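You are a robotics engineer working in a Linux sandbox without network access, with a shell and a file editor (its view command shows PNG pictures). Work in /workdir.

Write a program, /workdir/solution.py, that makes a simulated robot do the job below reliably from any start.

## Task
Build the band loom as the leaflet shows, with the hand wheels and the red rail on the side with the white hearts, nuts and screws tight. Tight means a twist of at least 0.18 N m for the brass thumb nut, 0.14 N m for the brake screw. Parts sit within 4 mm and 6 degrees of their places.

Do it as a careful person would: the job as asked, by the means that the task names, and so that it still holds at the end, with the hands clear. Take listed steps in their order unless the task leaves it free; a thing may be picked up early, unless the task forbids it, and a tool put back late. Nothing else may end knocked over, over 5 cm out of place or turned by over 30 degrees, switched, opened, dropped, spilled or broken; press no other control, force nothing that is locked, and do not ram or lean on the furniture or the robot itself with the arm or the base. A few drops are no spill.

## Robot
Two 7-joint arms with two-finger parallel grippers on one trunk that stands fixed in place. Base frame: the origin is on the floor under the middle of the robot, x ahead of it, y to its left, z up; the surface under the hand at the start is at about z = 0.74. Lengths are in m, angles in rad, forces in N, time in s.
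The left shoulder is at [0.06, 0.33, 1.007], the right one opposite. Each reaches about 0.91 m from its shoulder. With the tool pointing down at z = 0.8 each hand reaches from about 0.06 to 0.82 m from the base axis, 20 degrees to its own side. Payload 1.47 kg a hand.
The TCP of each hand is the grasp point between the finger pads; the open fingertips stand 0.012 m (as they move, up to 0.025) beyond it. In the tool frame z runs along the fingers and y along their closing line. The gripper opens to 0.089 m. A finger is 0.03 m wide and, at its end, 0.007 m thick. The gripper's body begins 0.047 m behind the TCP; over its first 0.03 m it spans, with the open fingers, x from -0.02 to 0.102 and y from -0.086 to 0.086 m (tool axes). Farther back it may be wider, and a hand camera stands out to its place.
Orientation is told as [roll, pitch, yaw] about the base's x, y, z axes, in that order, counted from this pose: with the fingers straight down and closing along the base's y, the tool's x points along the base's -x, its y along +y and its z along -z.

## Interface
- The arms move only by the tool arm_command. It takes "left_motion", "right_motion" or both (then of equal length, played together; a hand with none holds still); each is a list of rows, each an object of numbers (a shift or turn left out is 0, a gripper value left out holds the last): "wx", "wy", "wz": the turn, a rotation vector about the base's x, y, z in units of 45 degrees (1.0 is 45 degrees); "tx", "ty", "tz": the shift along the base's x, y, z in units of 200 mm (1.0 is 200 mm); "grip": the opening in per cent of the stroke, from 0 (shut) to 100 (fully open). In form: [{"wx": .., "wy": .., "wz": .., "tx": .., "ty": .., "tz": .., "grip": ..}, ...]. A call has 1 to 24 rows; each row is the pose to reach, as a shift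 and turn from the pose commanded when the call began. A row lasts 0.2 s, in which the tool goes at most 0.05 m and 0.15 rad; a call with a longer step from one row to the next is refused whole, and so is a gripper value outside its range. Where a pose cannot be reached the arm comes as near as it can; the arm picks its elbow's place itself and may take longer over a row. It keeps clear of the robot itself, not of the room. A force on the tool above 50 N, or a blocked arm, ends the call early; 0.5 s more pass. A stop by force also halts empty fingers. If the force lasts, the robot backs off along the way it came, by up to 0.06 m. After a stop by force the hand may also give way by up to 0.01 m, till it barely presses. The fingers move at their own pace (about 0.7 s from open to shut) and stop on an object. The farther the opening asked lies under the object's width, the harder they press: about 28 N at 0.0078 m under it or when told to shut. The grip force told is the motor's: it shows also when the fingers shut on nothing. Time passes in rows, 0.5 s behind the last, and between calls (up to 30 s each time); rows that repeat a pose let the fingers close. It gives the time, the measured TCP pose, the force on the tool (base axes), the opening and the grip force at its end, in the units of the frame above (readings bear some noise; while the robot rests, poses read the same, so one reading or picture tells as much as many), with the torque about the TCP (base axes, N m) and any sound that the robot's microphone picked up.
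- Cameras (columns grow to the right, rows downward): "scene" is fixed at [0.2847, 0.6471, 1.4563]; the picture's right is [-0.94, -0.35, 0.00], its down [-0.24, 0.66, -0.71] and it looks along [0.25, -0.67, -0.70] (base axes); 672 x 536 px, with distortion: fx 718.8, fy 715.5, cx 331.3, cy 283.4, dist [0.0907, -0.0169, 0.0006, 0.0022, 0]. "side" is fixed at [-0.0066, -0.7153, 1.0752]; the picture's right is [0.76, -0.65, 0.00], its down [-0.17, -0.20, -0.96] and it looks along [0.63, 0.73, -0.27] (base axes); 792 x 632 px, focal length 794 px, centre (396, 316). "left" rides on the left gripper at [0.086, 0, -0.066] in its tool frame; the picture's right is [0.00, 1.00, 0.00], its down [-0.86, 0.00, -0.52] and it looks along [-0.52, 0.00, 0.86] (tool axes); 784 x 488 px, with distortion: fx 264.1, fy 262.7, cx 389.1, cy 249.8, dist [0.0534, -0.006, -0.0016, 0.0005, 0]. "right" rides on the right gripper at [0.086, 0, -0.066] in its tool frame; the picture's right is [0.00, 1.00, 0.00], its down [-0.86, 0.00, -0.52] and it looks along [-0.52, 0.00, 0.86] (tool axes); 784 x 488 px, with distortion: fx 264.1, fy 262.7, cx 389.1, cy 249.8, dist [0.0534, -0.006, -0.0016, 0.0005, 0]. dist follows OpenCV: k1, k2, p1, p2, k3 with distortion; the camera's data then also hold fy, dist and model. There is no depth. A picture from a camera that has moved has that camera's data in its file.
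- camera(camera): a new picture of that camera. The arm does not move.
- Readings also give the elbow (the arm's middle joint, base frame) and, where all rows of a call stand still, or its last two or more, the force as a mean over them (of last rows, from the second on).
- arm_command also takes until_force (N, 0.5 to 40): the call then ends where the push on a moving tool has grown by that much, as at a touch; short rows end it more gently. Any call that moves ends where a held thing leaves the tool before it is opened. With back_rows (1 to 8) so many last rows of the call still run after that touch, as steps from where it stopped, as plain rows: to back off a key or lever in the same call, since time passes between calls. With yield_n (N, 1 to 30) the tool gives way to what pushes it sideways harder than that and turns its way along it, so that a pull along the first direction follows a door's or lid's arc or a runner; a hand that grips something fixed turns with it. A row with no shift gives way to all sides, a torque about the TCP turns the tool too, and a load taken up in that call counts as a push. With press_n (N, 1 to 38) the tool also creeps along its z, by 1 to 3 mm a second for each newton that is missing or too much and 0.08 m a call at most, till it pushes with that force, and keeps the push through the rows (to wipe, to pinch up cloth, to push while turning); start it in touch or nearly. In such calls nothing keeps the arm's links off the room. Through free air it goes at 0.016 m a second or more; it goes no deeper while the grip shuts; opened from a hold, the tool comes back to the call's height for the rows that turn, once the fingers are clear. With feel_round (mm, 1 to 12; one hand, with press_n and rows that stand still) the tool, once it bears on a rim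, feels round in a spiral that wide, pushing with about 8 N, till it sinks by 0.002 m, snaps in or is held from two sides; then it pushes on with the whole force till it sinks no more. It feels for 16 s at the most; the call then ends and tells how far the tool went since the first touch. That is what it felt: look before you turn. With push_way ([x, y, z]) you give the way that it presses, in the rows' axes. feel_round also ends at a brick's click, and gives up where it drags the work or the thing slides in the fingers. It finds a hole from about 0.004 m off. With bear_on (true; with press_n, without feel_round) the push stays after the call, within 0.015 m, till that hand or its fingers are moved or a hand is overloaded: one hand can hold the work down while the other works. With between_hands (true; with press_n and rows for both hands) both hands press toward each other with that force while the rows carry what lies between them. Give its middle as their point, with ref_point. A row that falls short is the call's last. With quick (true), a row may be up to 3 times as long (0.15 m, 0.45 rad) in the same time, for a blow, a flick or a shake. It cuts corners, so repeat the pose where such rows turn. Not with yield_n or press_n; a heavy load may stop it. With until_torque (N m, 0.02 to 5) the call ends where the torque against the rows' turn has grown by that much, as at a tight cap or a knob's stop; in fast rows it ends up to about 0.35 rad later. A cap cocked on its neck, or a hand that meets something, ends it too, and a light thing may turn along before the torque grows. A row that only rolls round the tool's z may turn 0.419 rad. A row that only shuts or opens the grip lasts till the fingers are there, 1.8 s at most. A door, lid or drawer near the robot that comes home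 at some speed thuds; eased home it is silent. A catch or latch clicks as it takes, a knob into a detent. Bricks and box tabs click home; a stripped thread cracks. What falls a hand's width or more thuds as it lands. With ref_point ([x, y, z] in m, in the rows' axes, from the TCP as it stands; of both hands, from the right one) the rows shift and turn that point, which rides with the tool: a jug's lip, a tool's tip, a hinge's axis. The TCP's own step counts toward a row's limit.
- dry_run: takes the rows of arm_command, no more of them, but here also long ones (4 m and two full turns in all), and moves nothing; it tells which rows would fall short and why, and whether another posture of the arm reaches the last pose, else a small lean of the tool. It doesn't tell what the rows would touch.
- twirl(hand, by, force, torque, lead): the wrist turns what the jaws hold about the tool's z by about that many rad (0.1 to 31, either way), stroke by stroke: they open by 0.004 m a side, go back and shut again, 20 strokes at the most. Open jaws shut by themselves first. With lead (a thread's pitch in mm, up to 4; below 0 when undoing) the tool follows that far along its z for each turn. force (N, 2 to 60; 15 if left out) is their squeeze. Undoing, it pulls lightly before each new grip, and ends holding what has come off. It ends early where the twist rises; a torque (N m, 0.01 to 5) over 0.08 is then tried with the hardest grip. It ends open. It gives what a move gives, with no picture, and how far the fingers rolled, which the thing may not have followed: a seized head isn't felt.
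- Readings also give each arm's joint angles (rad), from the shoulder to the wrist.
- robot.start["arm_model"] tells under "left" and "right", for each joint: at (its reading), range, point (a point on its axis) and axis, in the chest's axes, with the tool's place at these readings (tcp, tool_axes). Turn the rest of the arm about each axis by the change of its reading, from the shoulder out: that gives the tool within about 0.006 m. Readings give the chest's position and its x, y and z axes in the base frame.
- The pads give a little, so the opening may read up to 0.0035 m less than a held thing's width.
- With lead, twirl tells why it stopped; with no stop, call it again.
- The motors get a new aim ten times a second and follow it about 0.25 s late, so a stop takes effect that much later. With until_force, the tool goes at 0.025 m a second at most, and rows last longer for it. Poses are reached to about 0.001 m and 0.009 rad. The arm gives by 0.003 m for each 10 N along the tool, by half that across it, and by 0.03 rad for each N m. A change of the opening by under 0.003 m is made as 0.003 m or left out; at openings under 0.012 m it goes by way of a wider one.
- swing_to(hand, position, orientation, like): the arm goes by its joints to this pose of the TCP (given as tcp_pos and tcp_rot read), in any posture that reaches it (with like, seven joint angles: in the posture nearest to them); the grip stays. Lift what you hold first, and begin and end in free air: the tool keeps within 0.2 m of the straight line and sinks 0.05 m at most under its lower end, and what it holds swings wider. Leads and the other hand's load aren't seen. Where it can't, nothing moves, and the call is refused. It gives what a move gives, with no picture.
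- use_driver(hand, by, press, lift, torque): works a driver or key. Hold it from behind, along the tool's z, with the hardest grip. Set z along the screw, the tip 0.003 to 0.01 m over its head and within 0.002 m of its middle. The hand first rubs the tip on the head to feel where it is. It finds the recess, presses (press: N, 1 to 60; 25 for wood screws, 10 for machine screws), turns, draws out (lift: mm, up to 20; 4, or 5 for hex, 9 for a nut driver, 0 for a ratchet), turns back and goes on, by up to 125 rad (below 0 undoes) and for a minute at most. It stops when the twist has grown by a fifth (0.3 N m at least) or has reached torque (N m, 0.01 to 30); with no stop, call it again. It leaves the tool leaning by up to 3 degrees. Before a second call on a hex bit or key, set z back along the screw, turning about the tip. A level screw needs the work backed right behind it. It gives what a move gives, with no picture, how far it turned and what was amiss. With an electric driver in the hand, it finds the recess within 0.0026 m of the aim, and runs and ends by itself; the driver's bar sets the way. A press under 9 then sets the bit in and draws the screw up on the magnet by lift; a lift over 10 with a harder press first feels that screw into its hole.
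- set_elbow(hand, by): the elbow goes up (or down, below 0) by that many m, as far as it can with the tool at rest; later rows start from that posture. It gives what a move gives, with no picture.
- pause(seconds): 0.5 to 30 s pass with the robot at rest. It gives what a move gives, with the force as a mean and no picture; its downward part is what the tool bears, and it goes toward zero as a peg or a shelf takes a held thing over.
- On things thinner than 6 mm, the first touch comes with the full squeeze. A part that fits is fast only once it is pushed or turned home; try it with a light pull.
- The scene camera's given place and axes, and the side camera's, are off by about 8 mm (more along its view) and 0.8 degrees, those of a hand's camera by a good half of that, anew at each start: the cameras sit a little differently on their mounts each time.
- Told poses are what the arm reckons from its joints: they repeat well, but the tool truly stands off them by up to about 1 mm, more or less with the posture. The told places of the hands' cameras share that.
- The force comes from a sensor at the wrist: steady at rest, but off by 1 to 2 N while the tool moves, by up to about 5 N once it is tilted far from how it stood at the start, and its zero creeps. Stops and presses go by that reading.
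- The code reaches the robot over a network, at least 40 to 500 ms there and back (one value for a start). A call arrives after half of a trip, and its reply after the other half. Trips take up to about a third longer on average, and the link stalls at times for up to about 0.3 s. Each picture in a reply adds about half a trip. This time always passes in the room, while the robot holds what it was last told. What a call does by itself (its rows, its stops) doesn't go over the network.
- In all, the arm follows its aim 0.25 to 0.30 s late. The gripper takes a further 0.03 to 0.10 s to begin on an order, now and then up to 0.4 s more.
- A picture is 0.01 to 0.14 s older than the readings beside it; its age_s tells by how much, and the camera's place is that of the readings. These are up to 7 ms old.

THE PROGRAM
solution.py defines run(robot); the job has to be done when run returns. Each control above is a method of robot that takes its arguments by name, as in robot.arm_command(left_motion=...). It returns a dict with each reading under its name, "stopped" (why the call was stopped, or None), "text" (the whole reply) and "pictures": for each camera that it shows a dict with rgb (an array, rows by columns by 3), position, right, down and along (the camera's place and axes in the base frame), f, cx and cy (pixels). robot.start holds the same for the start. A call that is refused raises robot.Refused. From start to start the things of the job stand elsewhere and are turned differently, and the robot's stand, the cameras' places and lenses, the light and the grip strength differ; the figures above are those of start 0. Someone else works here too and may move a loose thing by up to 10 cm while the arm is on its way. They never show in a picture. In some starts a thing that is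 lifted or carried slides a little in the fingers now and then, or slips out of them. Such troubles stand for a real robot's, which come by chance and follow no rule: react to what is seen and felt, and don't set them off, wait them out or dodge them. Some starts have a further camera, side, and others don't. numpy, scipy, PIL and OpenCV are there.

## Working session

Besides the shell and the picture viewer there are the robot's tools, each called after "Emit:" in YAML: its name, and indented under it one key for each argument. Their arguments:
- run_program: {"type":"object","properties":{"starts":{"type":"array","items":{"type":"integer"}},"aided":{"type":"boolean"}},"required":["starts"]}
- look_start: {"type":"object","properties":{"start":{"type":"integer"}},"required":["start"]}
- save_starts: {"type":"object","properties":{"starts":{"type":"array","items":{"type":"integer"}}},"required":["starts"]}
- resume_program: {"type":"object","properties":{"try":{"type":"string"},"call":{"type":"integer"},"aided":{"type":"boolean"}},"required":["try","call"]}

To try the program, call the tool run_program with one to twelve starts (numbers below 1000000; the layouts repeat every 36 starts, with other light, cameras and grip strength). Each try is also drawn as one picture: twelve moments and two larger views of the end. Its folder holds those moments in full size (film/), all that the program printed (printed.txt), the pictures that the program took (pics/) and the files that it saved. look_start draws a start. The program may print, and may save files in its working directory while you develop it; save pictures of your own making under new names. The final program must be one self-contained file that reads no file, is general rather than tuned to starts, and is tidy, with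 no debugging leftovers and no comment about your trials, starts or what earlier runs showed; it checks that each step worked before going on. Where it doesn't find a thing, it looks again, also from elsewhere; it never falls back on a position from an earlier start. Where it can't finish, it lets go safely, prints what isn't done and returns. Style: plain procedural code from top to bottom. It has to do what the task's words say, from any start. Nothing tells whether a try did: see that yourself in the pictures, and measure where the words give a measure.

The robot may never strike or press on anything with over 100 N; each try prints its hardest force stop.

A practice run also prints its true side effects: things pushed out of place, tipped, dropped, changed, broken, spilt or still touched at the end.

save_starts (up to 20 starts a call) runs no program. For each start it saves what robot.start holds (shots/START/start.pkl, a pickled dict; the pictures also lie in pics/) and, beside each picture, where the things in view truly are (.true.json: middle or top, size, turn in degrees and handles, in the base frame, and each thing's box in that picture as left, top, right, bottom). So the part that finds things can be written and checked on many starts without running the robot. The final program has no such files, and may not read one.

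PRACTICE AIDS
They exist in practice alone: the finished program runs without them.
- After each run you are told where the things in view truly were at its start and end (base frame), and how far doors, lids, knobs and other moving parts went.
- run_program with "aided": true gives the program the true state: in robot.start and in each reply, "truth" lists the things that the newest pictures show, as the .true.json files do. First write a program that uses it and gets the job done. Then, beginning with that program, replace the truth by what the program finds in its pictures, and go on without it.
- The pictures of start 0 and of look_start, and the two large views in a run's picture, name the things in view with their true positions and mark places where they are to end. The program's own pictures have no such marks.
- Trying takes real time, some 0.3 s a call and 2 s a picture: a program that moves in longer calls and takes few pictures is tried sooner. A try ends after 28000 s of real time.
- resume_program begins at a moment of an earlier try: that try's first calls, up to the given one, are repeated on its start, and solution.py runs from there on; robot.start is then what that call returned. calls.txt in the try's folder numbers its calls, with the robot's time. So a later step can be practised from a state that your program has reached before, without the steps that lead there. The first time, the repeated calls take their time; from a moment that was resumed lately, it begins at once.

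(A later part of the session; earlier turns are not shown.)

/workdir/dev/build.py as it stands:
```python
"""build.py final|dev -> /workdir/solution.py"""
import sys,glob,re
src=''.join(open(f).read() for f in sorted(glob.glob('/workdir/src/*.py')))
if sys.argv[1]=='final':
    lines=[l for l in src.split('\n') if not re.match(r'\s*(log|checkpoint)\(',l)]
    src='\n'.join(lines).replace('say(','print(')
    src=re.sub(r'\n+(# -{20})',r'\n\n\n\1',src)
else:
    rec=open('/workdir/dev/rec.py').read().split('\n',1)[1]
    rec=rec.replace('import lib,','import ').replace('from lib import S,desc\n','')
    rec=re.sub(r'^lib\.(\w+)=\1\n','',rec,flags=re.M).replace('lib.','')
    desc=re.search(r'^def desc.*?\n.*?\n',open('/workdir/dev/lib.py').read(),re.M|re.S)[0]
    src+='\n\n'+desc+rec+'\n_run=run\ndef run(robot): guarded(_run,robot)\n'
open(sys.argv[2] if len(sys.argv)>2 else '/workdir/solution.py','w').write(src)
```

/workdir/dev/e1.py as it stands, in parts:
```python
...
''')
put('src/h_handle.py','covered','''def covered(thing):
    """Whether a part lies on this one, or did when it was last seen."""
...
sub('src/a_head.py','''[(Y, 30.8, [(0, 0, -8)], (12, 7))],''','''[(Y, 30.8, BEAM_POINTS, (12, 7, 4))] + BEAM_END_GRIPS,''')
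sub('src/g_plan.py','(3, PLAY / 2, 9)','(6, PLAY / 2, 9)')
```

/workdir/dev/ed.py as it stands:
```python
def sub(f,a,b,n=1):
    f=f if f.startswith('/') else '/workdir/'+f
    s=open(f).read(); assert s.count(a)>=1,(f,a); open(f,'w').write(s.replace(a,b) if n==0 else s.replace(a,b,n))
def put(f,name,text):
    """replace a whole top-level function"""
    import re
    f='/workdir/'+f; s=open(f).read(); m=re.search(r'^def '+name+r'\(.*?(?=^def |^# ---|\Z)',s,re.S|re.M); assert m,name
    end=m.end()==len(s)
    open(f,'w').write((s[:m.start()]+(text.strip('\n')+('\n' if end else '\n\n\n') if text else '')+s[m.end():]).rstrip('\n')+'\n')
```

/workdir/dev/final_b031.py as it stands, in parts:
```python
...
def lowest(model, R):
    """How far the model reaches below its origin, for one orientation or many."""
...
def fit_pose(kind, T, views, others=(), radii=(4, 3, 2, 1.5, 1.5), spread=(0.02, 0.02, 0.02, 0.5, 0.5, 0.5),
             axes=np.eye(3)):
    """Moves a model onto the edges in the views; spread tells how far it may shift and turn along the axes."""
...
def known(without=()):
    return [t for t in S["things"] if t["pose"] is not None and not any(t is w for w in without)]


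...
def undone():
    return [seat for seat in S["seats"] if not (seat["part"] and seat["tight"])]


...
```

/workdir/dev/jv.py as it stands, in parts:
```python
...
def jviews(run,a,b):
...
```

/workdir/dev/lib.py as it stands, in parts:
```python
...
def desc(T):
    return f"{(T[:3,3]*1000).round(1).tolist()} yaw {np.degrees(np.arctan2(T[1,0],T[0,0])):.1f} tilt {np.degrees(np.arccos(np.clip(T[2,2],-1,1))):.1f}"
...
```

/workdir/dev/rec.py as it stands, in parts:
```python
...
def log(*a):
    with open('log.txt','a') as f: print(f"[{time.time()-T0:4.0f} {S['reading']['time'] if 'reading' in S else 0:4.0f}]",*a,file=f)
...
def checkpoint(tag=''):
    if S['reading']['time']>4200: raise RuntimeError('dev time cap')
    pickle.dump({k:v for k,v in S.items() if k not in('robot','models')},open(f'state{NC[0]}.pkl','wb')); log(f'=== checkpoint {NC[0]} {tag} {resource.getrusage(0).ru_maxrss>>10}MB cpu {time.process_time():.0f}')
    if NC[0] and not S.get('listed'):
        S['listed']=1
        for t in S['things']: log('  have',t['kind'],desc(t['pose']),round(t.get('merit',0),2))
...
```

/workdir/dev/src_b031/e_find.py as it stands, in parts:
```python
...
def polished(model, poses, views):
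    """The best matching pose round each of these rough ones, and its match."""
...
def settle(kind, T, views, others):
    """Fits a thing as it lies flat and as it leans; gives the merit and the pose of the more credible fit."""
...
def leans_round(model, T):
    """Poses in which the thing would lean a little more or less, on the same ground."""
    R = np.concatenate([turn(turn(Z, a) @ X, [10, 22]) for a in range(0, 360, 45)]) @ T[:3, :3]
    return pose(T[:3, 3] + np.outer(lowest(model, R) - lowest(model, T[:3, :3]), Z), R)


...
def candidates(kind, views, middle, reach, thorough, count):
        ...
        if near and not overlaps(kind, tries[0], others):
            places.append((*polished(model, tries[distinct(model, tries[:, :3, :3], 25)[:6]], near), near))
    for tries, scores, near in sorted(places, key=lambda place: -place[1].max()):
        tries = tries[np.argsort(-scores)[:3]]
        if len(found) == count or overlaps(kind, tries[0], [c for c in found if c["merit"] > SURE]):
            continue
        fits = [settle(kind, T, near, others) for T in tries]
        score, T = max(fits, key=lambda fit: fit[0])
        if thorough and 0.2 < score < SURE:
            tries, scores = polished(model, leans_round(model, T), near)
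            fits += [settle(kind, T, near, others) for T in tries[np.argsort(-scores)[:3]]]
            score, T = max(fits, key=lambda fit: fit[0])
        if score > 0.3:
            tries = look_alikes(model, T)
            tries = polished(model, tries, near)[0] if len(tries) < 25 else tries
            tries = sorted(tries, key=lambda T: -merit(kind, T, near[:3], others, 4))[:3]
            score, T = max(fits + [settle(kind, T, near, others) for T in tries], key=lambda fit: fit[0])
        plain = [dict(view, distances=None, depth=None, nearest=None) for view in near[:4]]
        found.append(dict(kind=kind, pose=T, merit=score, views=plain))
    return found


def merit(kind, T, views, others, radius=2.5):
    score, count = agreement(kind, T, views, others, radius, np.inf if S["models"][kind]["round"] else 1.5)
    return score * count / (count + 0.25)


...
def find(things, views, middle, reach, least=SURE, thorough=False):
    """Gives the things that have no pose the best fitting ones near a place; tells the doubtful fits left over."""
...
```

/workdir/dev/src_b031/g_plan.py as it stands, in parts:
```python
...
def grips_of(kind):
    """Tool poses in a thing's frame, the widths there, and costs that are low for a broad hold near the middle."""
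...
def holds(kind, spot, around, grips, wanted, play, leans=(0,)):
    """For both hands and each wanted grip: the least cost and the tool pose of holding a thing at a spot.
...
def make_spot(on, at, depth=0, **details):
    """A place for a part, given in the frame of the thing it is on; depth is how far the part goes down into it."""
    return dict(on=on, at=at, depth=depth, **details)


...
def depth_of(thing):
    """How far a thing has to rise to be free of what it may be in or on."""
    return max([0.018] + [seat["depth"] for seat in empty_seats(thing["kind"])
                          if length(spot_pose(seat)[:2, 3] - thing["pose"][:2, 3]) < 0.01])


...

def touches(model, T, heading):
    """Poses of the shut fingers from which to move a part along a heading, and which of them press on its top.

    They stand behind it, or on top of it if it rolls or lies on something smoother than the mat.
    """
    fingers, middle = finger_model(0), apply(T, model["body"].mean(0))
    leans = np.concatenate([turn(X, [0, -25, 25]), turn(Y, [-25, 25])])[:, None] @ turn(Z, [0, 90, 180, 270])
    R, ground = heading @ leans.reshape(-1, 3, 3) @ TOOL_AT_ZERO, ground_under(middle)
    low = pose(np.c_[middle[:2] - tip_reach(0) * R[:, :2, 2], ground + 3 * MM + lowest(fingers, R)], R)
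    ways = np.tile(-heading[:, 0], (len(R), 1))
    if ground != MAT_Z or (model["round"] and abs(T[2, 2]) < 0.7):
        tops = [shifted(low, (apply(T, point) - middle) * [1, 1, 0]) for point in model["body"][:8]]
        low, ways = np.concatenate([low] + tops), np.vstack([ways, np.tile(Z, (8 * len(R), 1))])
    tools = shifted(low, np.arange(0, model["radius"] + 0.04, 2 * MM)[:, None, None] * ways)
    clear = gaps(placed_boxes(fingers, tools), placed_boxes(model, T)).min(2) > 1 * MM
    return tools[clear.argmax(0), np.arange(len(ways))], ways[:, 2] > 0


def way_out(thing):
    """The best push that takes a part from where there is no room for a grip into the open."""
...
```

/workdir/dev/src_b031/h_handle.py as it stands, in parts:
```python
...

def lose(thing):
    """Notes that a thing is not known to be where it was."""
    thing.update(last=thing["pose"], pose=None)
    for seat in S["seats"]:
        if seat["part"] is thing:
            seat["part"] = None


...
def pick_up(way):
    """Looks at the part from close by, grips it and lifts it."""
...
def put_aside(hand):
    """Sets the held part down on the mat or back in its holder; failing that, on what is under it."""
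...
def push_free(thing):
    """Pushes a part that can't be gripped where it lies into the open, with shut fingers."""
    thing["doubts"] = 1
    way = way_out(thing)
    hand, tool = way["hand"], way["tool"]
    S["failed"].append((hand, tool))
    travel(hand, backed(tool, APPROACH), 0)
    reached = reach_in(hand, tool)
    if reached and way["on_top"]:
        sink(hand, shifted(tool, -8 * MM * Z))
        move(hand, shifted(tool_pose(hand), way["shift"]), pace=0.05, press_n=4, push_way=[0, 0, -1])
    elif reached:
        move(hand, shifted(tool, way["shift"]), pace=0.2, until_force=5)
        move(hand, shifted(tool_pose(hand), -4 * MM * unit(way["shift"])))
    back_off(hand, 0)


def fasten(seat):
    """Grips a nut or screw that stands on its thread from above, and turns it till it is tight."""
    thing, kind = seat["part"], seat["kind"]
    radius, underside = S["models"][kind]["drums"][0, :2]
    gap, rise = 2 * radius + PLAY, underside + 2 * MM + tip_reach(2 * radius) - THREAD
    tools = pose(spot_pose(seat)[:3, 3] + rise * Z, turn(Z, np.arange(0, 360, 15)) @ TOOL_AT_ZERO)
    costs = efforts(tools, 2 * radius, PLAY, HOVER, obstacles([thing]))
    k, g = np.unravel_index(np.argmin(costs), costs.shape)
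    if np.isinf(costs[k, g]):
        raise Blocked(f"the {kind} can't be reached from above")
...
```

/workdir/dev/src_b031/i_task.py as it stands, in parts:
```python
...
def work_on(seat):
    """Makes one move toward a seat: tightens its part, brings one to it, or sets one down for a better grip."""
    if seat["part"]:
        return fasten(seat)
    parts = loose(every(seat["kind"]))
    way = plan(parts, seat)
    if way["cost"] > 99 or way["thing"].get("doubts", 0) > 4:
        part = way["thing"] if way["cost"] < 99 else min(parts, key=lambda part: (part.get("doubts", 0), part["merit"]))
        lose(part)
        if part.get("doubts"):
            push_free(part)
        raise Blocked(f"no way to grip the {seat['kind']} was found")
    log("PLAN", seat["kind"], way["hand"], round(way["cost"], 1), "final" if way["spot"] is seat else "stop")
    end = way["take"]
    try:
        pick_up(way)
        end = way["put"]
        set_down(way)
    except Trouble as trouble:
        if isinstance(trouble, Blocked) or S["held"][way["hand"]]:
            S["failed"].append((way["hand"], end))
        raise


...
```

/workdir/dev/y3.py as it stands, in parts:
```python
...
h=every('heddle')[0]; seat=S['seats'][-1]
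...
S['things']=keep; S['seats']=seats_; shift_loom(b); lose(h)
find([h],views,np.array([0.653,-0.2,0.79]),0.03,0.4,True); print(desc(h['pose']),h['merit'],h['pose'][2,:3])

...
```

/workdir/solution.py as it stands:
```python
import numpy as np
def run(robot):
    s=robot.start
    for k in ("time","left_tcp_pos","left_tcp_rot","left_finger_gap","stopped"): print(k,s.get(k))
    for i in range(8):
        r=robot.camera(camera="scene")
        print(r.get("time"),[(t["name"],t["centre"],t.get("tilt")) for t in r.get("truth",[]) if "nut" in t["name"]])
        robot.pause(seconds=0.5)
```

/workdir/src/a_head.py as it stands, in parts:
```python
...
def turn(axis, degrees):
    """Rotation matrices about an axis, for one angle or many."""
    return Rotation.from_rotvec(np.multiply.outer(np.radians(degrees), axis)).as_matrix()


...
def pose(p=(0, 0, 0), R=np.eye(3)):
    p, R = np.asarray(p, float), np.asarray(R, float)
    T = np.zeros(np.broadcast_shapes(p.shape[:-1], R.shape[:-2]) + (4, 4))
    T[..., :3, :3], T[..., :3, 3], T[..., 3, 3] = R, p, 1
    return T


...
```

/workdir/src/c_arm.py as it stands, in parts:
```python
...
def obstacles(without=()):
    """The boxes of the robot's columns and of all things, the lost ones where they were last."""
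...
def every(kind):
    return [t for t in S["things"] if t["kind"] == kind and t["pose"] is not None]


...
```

```bash
cd /workdir; grep -l 2025 dev/*.py; cat dev/x3.py | head -30; python3 - <<'EOF'
import sys; sys.path.insert(0,'dev')
from ed import *
sub('src/e_find.py','''            tries, scores = polished(model, leans_round(model, T), near)
            fits += [settle(kind, T, near, others) for T in tries[np.argsort(-scores)[:3]]]
''','''            tries = leans_round(model, T)
            rough, scores = polished(model, tries, near)
            tries = [fit_pose(kind, T, near, others, (8, 6, 4, 3, 2)) for T in tries]
            tries = sorted(tries, key=lambda T: -merit(kind, T, near, others))[:2] + [*rough[np.argsort(-scores)[:3]]]
            fits += [settle(kind, T, near, others) for T in tries]
''')
EOF
python3 dev/y2.py | sed -n 5,12p
```

```text
dev/x1.py
dev/x2.py
"""old and new finder on the recorded re-finds"""
import sys; sys.path.insert(0,'/workdir/dev')
from lib import *
import lib
lib.log=lambda *a:None
offline()
new=(lib.orientations,lib.candidates)
ns=dict(vars(lib)); exec(open('/workdir/dev/src_b027/e_find.py').read(),ns); old=ns['candidates']
for run in sys.argv[1:]:
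    R=records(run); i=surveyed(R); last={}
    while i<len(R)-3:
        r=R[i]; miss=[k for k,t in enumerate(r['things']) if t['pose'] is None and not(r['held'] and r['held']['kind']==t['kind'])]
        same=all(len(q['things'])==len(r['things']) and miss and q['things'][miss[0]]['pose'] is None and not q['held'] for q in R[i:i+3])
        if miss and same:
            kind=r['things'][miss[0]]['kind']; views=[at(q) for q in R[i:i+3]]
            A=np.zeros((3,3));b=np.zeros(3)
            for v in views:
                a=v['camera'][:3,:3]@unit(np.array([0,-0.3,1]));P=np.eye(3)-np.outer(a,a);A+=P;b+=P@v['camera'][:3,3]
            p=np.linalg.lstsq(A,b,rcond=1e-3)[0]
            tr=[np.array(t['centre']) for q in R[i:i+3] for t in q['truth'] or [] if NAMES.get(t['name'],t['name'])==kind]
            tr=[c for c in tr if length(c-p)<0.1 and not any(t['kind']==kind and length(t['pose'][:3,3]-c)<0.008 for t in known())]
            if 0.72<p[2]<0.9:
                c=min(tr,key=lambda c:length(c-p)) if tr else p; out=[]
                for f in(old,new[1]):
                    t0=time.time(); cs=[x for x in f(kind,views,c,0.03,True,3) if not overlaps(kind,x['pose'],known())]
                    x=max(cs,key=lambda x:x['merit']) if cs else None
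                    out.append((x,time.time()-t0))
                (x,t1),(y,t2)=out
                if x and y:
                    d=length(x['pose'][:3,3]-y['pose'][:3,3])*1000; an=angles_to(S['models'][kind],x['pose'][:3,:3],y['pose'][None,:3,:3])[0]
[650.6, -200.8, 795.3] yaw 172.1 tilt 91.6 0.5006463580344527 [-0.2705  0.9623 -0.028 ]
inf left final grip [-0.0, 18.0, 32.0] w12 take [16.0, 13.0, -94.0] put [180.0, 75.0, 0.0]
0 0.93 0.0054 [  0. -59. -32.] [ 0.22 -0.32 -0.92]
0 0.93 0.0054 [ -0.  59. -32.] [ 0.22 -0.32 -0.92]
0 0.93 0.0054 [ -0.  57. -28.] [ 0.16 -0.55 -0.82]
0 0.93 0.0054 [  0. -57. -28.] [ 0.16 -0.55 -0.82]
0 0.99 0.0054 [  0. -59. -32.] [ 0.22 -0.32 -0.92]
0 0.99 0.0054 [ -0.  59. -32.] [ 0.22 -0.32 -0.92]
```

```bash
cd /workdir; python3 - <<'EOF'
import sys; sys.path.insert(0,'dev')
from ed import *
sub('src/e_find.py','''        if thorough and 0.2 < score < SURE:
            tries = leans_round(model, T)
            rough, scores = polished(model, tries, near)
            tries = [fit_pose(kind, T, near, others, (8, 6, 4, 3, 2)) for T in tries]
            tries = sorted(tries, key=lambda T: -merit(kind, T, near, others))[:2] + [*rough[np.argsort(-scores)[:3]]]
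            fits += [settle(kind, T, near, others) for T in tries]
            score, T = max(fits, key=lambda fit: fit[0])
''','''        beaten = 0.2
        while thorough and beaten < score < SURE:
            beaten = score + 0.02
            fits += [settle(kind, lean, near, others) for lean in leans_round(kind, T, near, others)]
            score, T = max(fits, key=lambda fit: fit[0])
''')
put('src/e_find.py','leans_round','''
def leans_round(kind, T, views, others):
    """The likeliest poses in which the thing would lean a little more or less, on the same ground."""
    model = S["models"][kind]
    R = np.concatenate([turn(turn(Z, a) @ X, [10, 22]) for a in range(0, 360, 45)]) @ T[:3, :3]
    poses = pose(T[:3, 3] + np.outer(lowest(model, R) - lowest(model, T[:3, :3]), Z), R)
    rough, scores = polished(model, poses, views)
    fitted = [fit_pose(kind, T, views, others, (8, 6, 4, 3, 2)) for T in poses if model["size"] > 0.06]
    return [*rough[np.argsort(-scores)[:3]], *sorted(fitted, key=lambda T: -merit(kind, T, views, others))[:2]]
''')
s=open('dev/y2.py').read()
s=s[:s.index('find([h]')]+'''
allv=[v for v in jviews('031_start3022',554,740) if v['hand']=='right']; true=None
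for i in range(0,len(allv)-2,5):
    h['pose']=None; h['last']=None; t=time.time(); find([h],allv[i:i+3],np.array([0.653,-0.2,0.79]),0.03,0.1,True)
    print([v['k'] for v in allv[i:i+3]],h['pose'] is not None and (desc(h['pose']),round(h['merit'],2),h['pose'][2,:3].round(2)),round(time.time()-t),flush=True)
'''
open('dev/y3.py','w').write(s)
EOF
python3 dev/y3.py | tail -n +5; cat dev/x2.py
```

```text
[554, 557, 569] False 0
[575, 577, 580] ('[653.5, -200.4, 796.0] yaw 171.1 tilt 90.2', np.float64(0.53), array([-0.33,  0.94, -0.  ])) 3
[587, 589, 591] ('[653.2, -199.8, 795.7] yaw 171.4 tilt 90.2', np.float64(0.65), array([-0.32,  0.95, -0.  ])) 3
[598, 600, 602] ('[646.9, -181.1, 824.1] yaw -5.7 tilt 9.5', np.float64(0.31), array([ 0.12, -0.11,  0.99])) 2
[608, 610, 612] ('[638.8, -181.3, 834.0] yaw -179.9 tilt 21.8', np.float64(0.18), array([ 0.  , -0.37,  0.93])) 1
[618, 620, 622] ('[648.2, -201.0, 815.0] yaw -8.1 tilt 157.5', np.float64(0.39), array([ 0.38, -0.02, -0.92])) 2
[628, 630, 632] ('[652.8, -199.9, 795.6] yaw 171.7 tilt 90.0', np.float64(0.65), array([-0.32,  0.95, -0.  ])) 2
[639, 641, 643] ('[652.9, -199.8, 795.4] yaw 171.8 tilt 90.1', np.float64(0.68), array([-0.32,  0.95, -0.  ])) 3
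[649, 651, 653] ('[652.6, -199.7, 795.3] yaw 171.6 tilt 90.3', np.float64(0.62), array([-0.31,  0.95, -0.  ])) 4
[659, 661, 663] ('[648.6, -187.2, 830.8] yaw -1.7 tilt 16.3', np.float64(0.23), array([ 0.1 , -0.26,  0.96])) 1
[669, 671, 673] ('[640.4, -179.2, 835.5] yaw -6.2 tilt 68.0', np.float64(0.14), array([ 0.01, -0.93,  0.37])) 0
[679, 681, 683] ('[647.6, -202.6, 815.9] yaw -8.4 tilt 157.2', np.float64(0.39), array([ 0.39,  0.01, -0.92])) 2
[689, 692, 694] ('[653.2, -199.6, 795.8] yaw 171.1 tilt 89.5', np.float64(0.59), array([-0.32,  0.95,  0.01])) 2
[700, 702, 704] ('[656.2, -200.4, 796.7] yaw 171.9 tilt 90.3', np.float64(0.45), array([-0.39,  0.92, -0.  ])) 3
[710, 712, 714] ('[652.9, -199.8, 794.5] yaw 171.7 tilt 90.2', np.float64(0.7), array([-0.32,  0.95, -0.  ])) 5
[720, 722, 724] ('[647.5, -185.8, 839.2] yaw 0.7 tilt 31.9', np.float64(0.3), array([ 0.12, -0.52,  0.85])) 2
[730, 732, 734] ('[678.5, -164.1, 788.1] yaw 176.4 tilt 155.6', np.float64(0.19), array([ 0.41, -0.  , -0.91])) 1
from jv import *
run='027_start2025'
offline(); S.update(pickle.load(open('/tmp/st.pkl','rb')))
o=lib.orientations
for name in ('no leaning grid','full'):
  lib.orientations=(lambda m,s,l:o(m,s,False)) if name!='full' else o
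  for a,b in((233,237),(239,244),(246,251),(286,290),(294,298)):
    views=jviews(run,a,b)
    t0=time.time(); cs=candidates('grooved post',views,np.array([0.53,0.44,0.76]),0.06,True,3)
    print(name,a,round(time.time()-t0,1),[(round(float(c['merit']),2),desc(c['pose']),c['pose'][2,:3].round(2).tolist()) for c in cs[:2]])
```

```bash
cd /workdir; python3 - <<'EOF'
import sys; sys.path.insert(0,'dev')
from ed import *
sub('src/g_plan.py','''def touches(model, T, heading):
''','''def any_grip(thing):
    """The easiest way to pick a part up, never mind how it can then be set down."""
    grips, spot = grips_of(thing["kind"]), make_spot(thing, np.eye(4), depth_of(thing))
    costs, tools = holds(thing["kind"], spot, obstacles([thing]), grips, grips["widths"] > 0, PLAY / 2)
    k, g = np.unravel_index(np.argmin(costs + grips["costs"]), costs.shape)
    return dict(cost=costs[k, g], thing=thing, hand=HANDS[k], play=PLAY / 2, grip=grips["tools"][g],
                width=grips["widths"][g], take=tools[k, g])


def touches(model, T, heading):
''')
sub('src/h_handle.py','''    thing["doubts"] = 1
    way = way_out(thing)
''','''    lose(thing)
    thing["doubts"] = 1
    way = way_out(thing)
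''')
sub('src/h_handle.py','''def fasten(seat):
''','''def free_up(thing):
    """Looks again at a part that no way leads from; if it does lie so, lifts or else pushes it into the open."""
    if not thing.get("doubts"):
        return lose(thing)
    way = any_grip(thing)
    if way["cost"] > 99 or thing["doubts"] > 4:
        return push_free(thing)
    pick_up(way)
    put_aside(way["hand"])


def fasten(seat):
''')
sub('src/i_task.py','''        part = way["thing"] if way["cost"] < 99 else min(parts, key=lambda part: (part.get("doubts", 0), part["merit"]))
        lose(part)
        if part.get("doubts"):
            push_free(part)
''','''        free_up(way["thing"] if way["cost"] < 99 else min(parts, key=lambda p: (p.get("doubts", 0), p["merit"])))
''')
EOF
ls /tmp/st.pkl && python3 dev/x2.py | tail -5; python3 dev/p2.py drops heddle3022_0 | cut -c1-200; for f in runs/drops/stateheddle*; do echo $f; done
```

```text
/tmp/st.pkl
full 233 1.5 [(0.75, '[544.1, 463.8, 761.5] yaw 90.0 tilt 90.1', [0.93, 0.37, -0.0]), (0.12, '[475.3, 450.8, 774.2] yaw 95.9 tilt 87.9', [-0.93, -0.36, 0.04])]
full 239 2.1 [(0.69, '[543.7, 463.8, 761.1] yaw 89.0 tilt 90.5', [0.92, 0.38, -0.01]), (0.27, '[473.0, 470.3, 766.4] yaw 87.7 tilt 79.6', [-0.12, -0.98, 0.18])]
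full 246 1.5 [(0.65, '[543.7, 463.4, 761.5] yaw 89.4 tilt 90.2', [0.92, 0.39, -0.0]), (0.18, '[471.7, 475.3, 770.1] yaw 88.4 tilt 90.6', [-0.38, -0.92, -0.01])]
full 286 2.5 [(0.69, '[543.7, 463.6, 761.9] yaw 89.1 tilt 90.4', [0.93, 0.37, -0.01]), (0.37, '[475.9, 469.4, 768.9] yaw 89.9 tilt 89.3', [0.07, -1.0, 0.01])]
full 294 2.1 [(0.76, '[543.6, 464.2, 761.6] yaw 89.8 tilt 90.2', [0.93, 0.37, -0.0]), (0.27, '[473.5, 470.7, 769.7] yaw -35.4 tilt 98.1', [0.98, -0.1, -0.14])]
heddle {np.float64(5.4): (146, np.float64(0.47)), np.float64(12.0): (28, np.float64(0.47)), np.float64(68.0): (42, np.float64(0.47))}
   inf left final grip [-0.0, 18.0, 32.0] w12 take [16.0, 13.0, -94.0] put [180.0, 75.0, 0.0] [559.9, -70.3, 817.0] yaw 90.1 tilt 0.0 0s
runs/drops/stateheddle1_11.pkl
runs/drops/stateheddle1_17.pkl
runs/drops/stateheddle1_25.pkl
runs/drops/stateheddle1_26.pkl
runs/drops/stateheddle1_27.pkl
runs/drops/stateheddle3022_0.pkl
```

```bash
cd /workdir; cat > dev/stress.py <<'EOF'

# practice harness: drops by opening the fingers
import os
RNG=np.random.default_rng(int.from_bytes(os.urandom(4),'little')); DROPS={}
CHANCE={'notched post':(0.06,1),'grooved post':(0.1,1),'warp beam':(0.25,1),'cloth beam':(0.25,1),'red rail':(0.3,1),'blue rail':(0.3,1),'washer':(0.4,2),'nut':(0.4,2),'screw':(0.3,2),'heddle':(0.9,3)}
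_logged=command; CARRY=[False]; BEGUN={}
def command(control,**k):
    h='left' if 'left_motion' in k else 'right'; held=S['held'][h]; rows=k.get(h+'_motion')
    if CARRY[0] and held and rows and len(rows)>=5 and len(k)==1 and max(np.hypot(r['tx'],r['ty']) for r in rows)>0.2:
        p,most=CHANCE[held['kind']]
        if DROPS.get(held['kind'],0)<most and RNG.random()<p:
            DROPS[held['kind']]=DROPS.get(held['kind'],0)+1; i=int(RNG.integers(1,len(rows)))
            log('DROP',held['kind'],i,len(rows)); BEGUN.clear()
            for seat in S['seats']: seat['mishaps']=0
            _logged(control,**{h+'_motion':rows[:i]+[dict(rows[i],grip=min(100,100*(held['width']+0.014)/FULL_GAP))]})
            r=_logged(control,**{h+'_motion':[dict(grip=0)]})
            t=S['robot'].camera(camera='scene').get('truth') or []; NC[0]+=1
            log('FELL',[(q['centre'],q.get('tilt'),q.get('yaw')) for q in t if held['kind'].split()[-1] in q['name']],'base',desc(every('base')[0]['pose']))
            return r
    return _logged(control,**k)
_line_up=line_up
def line_up(way,doubt):
    CARRY[0]='take' in way
    try: return _line_up(way,doubt)
    finally: CARRY[0]=False
def fasten(seat): seat['tight']=True
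class Stuck(Exception): pass
_recover=recover
def recover():
    if undone() and S['reading']['time']-BEGUN.setdefault(id(undone()[0]),S['reading']['time'])>800: raise Stuck('too long')
    _recover()
_build=build
def build():
    while undone():
        try: return _build()
        except (Trouble,Stuck) as e:
            seat=undone()[0]; print('FAILED',seat['kind'],round(S['reading']['time']),e); log('FAILED',seat['kind'],e)
            if seat['kind'] not in('washer','nut','screw'): raise
            clear_hands(); gone=[seat]+[q for q in S['seats'] if seat['kind']=='washer' and q['kind']=='nut' and q['at'][0,3]==seat['at'][0,3]]
            S['seats']=[q for q in S['seats'] if not any(q is g for g in gone)]; S['things']=known(); BEGUN.clear()
_clear=clear_hands
def clear_hands(): print('drops',DROPS); _clear()
EOF
python3 dev/build.py dev; sed -i "s/S\['reading'\]\['time'\]>4200/S['reading']['time']>3800/" solution.py; cat dev/stress.py >> solution.py; python3 -m py_compile solution.py; tail -5 solution.py; grep -n "^_run=run" solution.py
```

```text
            if seat['kind'] not in('washer','nut','screw'): raise
            clear_hands(); gone=[seat]+[q for q in S['seats'] if seat['kind']=='washer' and q['kind']=='nut' and q['at'][0,3]==seat['at'][0,3]]
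            S['seats']=[q for q in S['seats'] if not any(q is g for g in gone)]; S['things']=known(); BEGUN.clear()
_clear=clear_hands
def clear_hands(): print('drops',DROPS); _clear()
2165:_run=run
```

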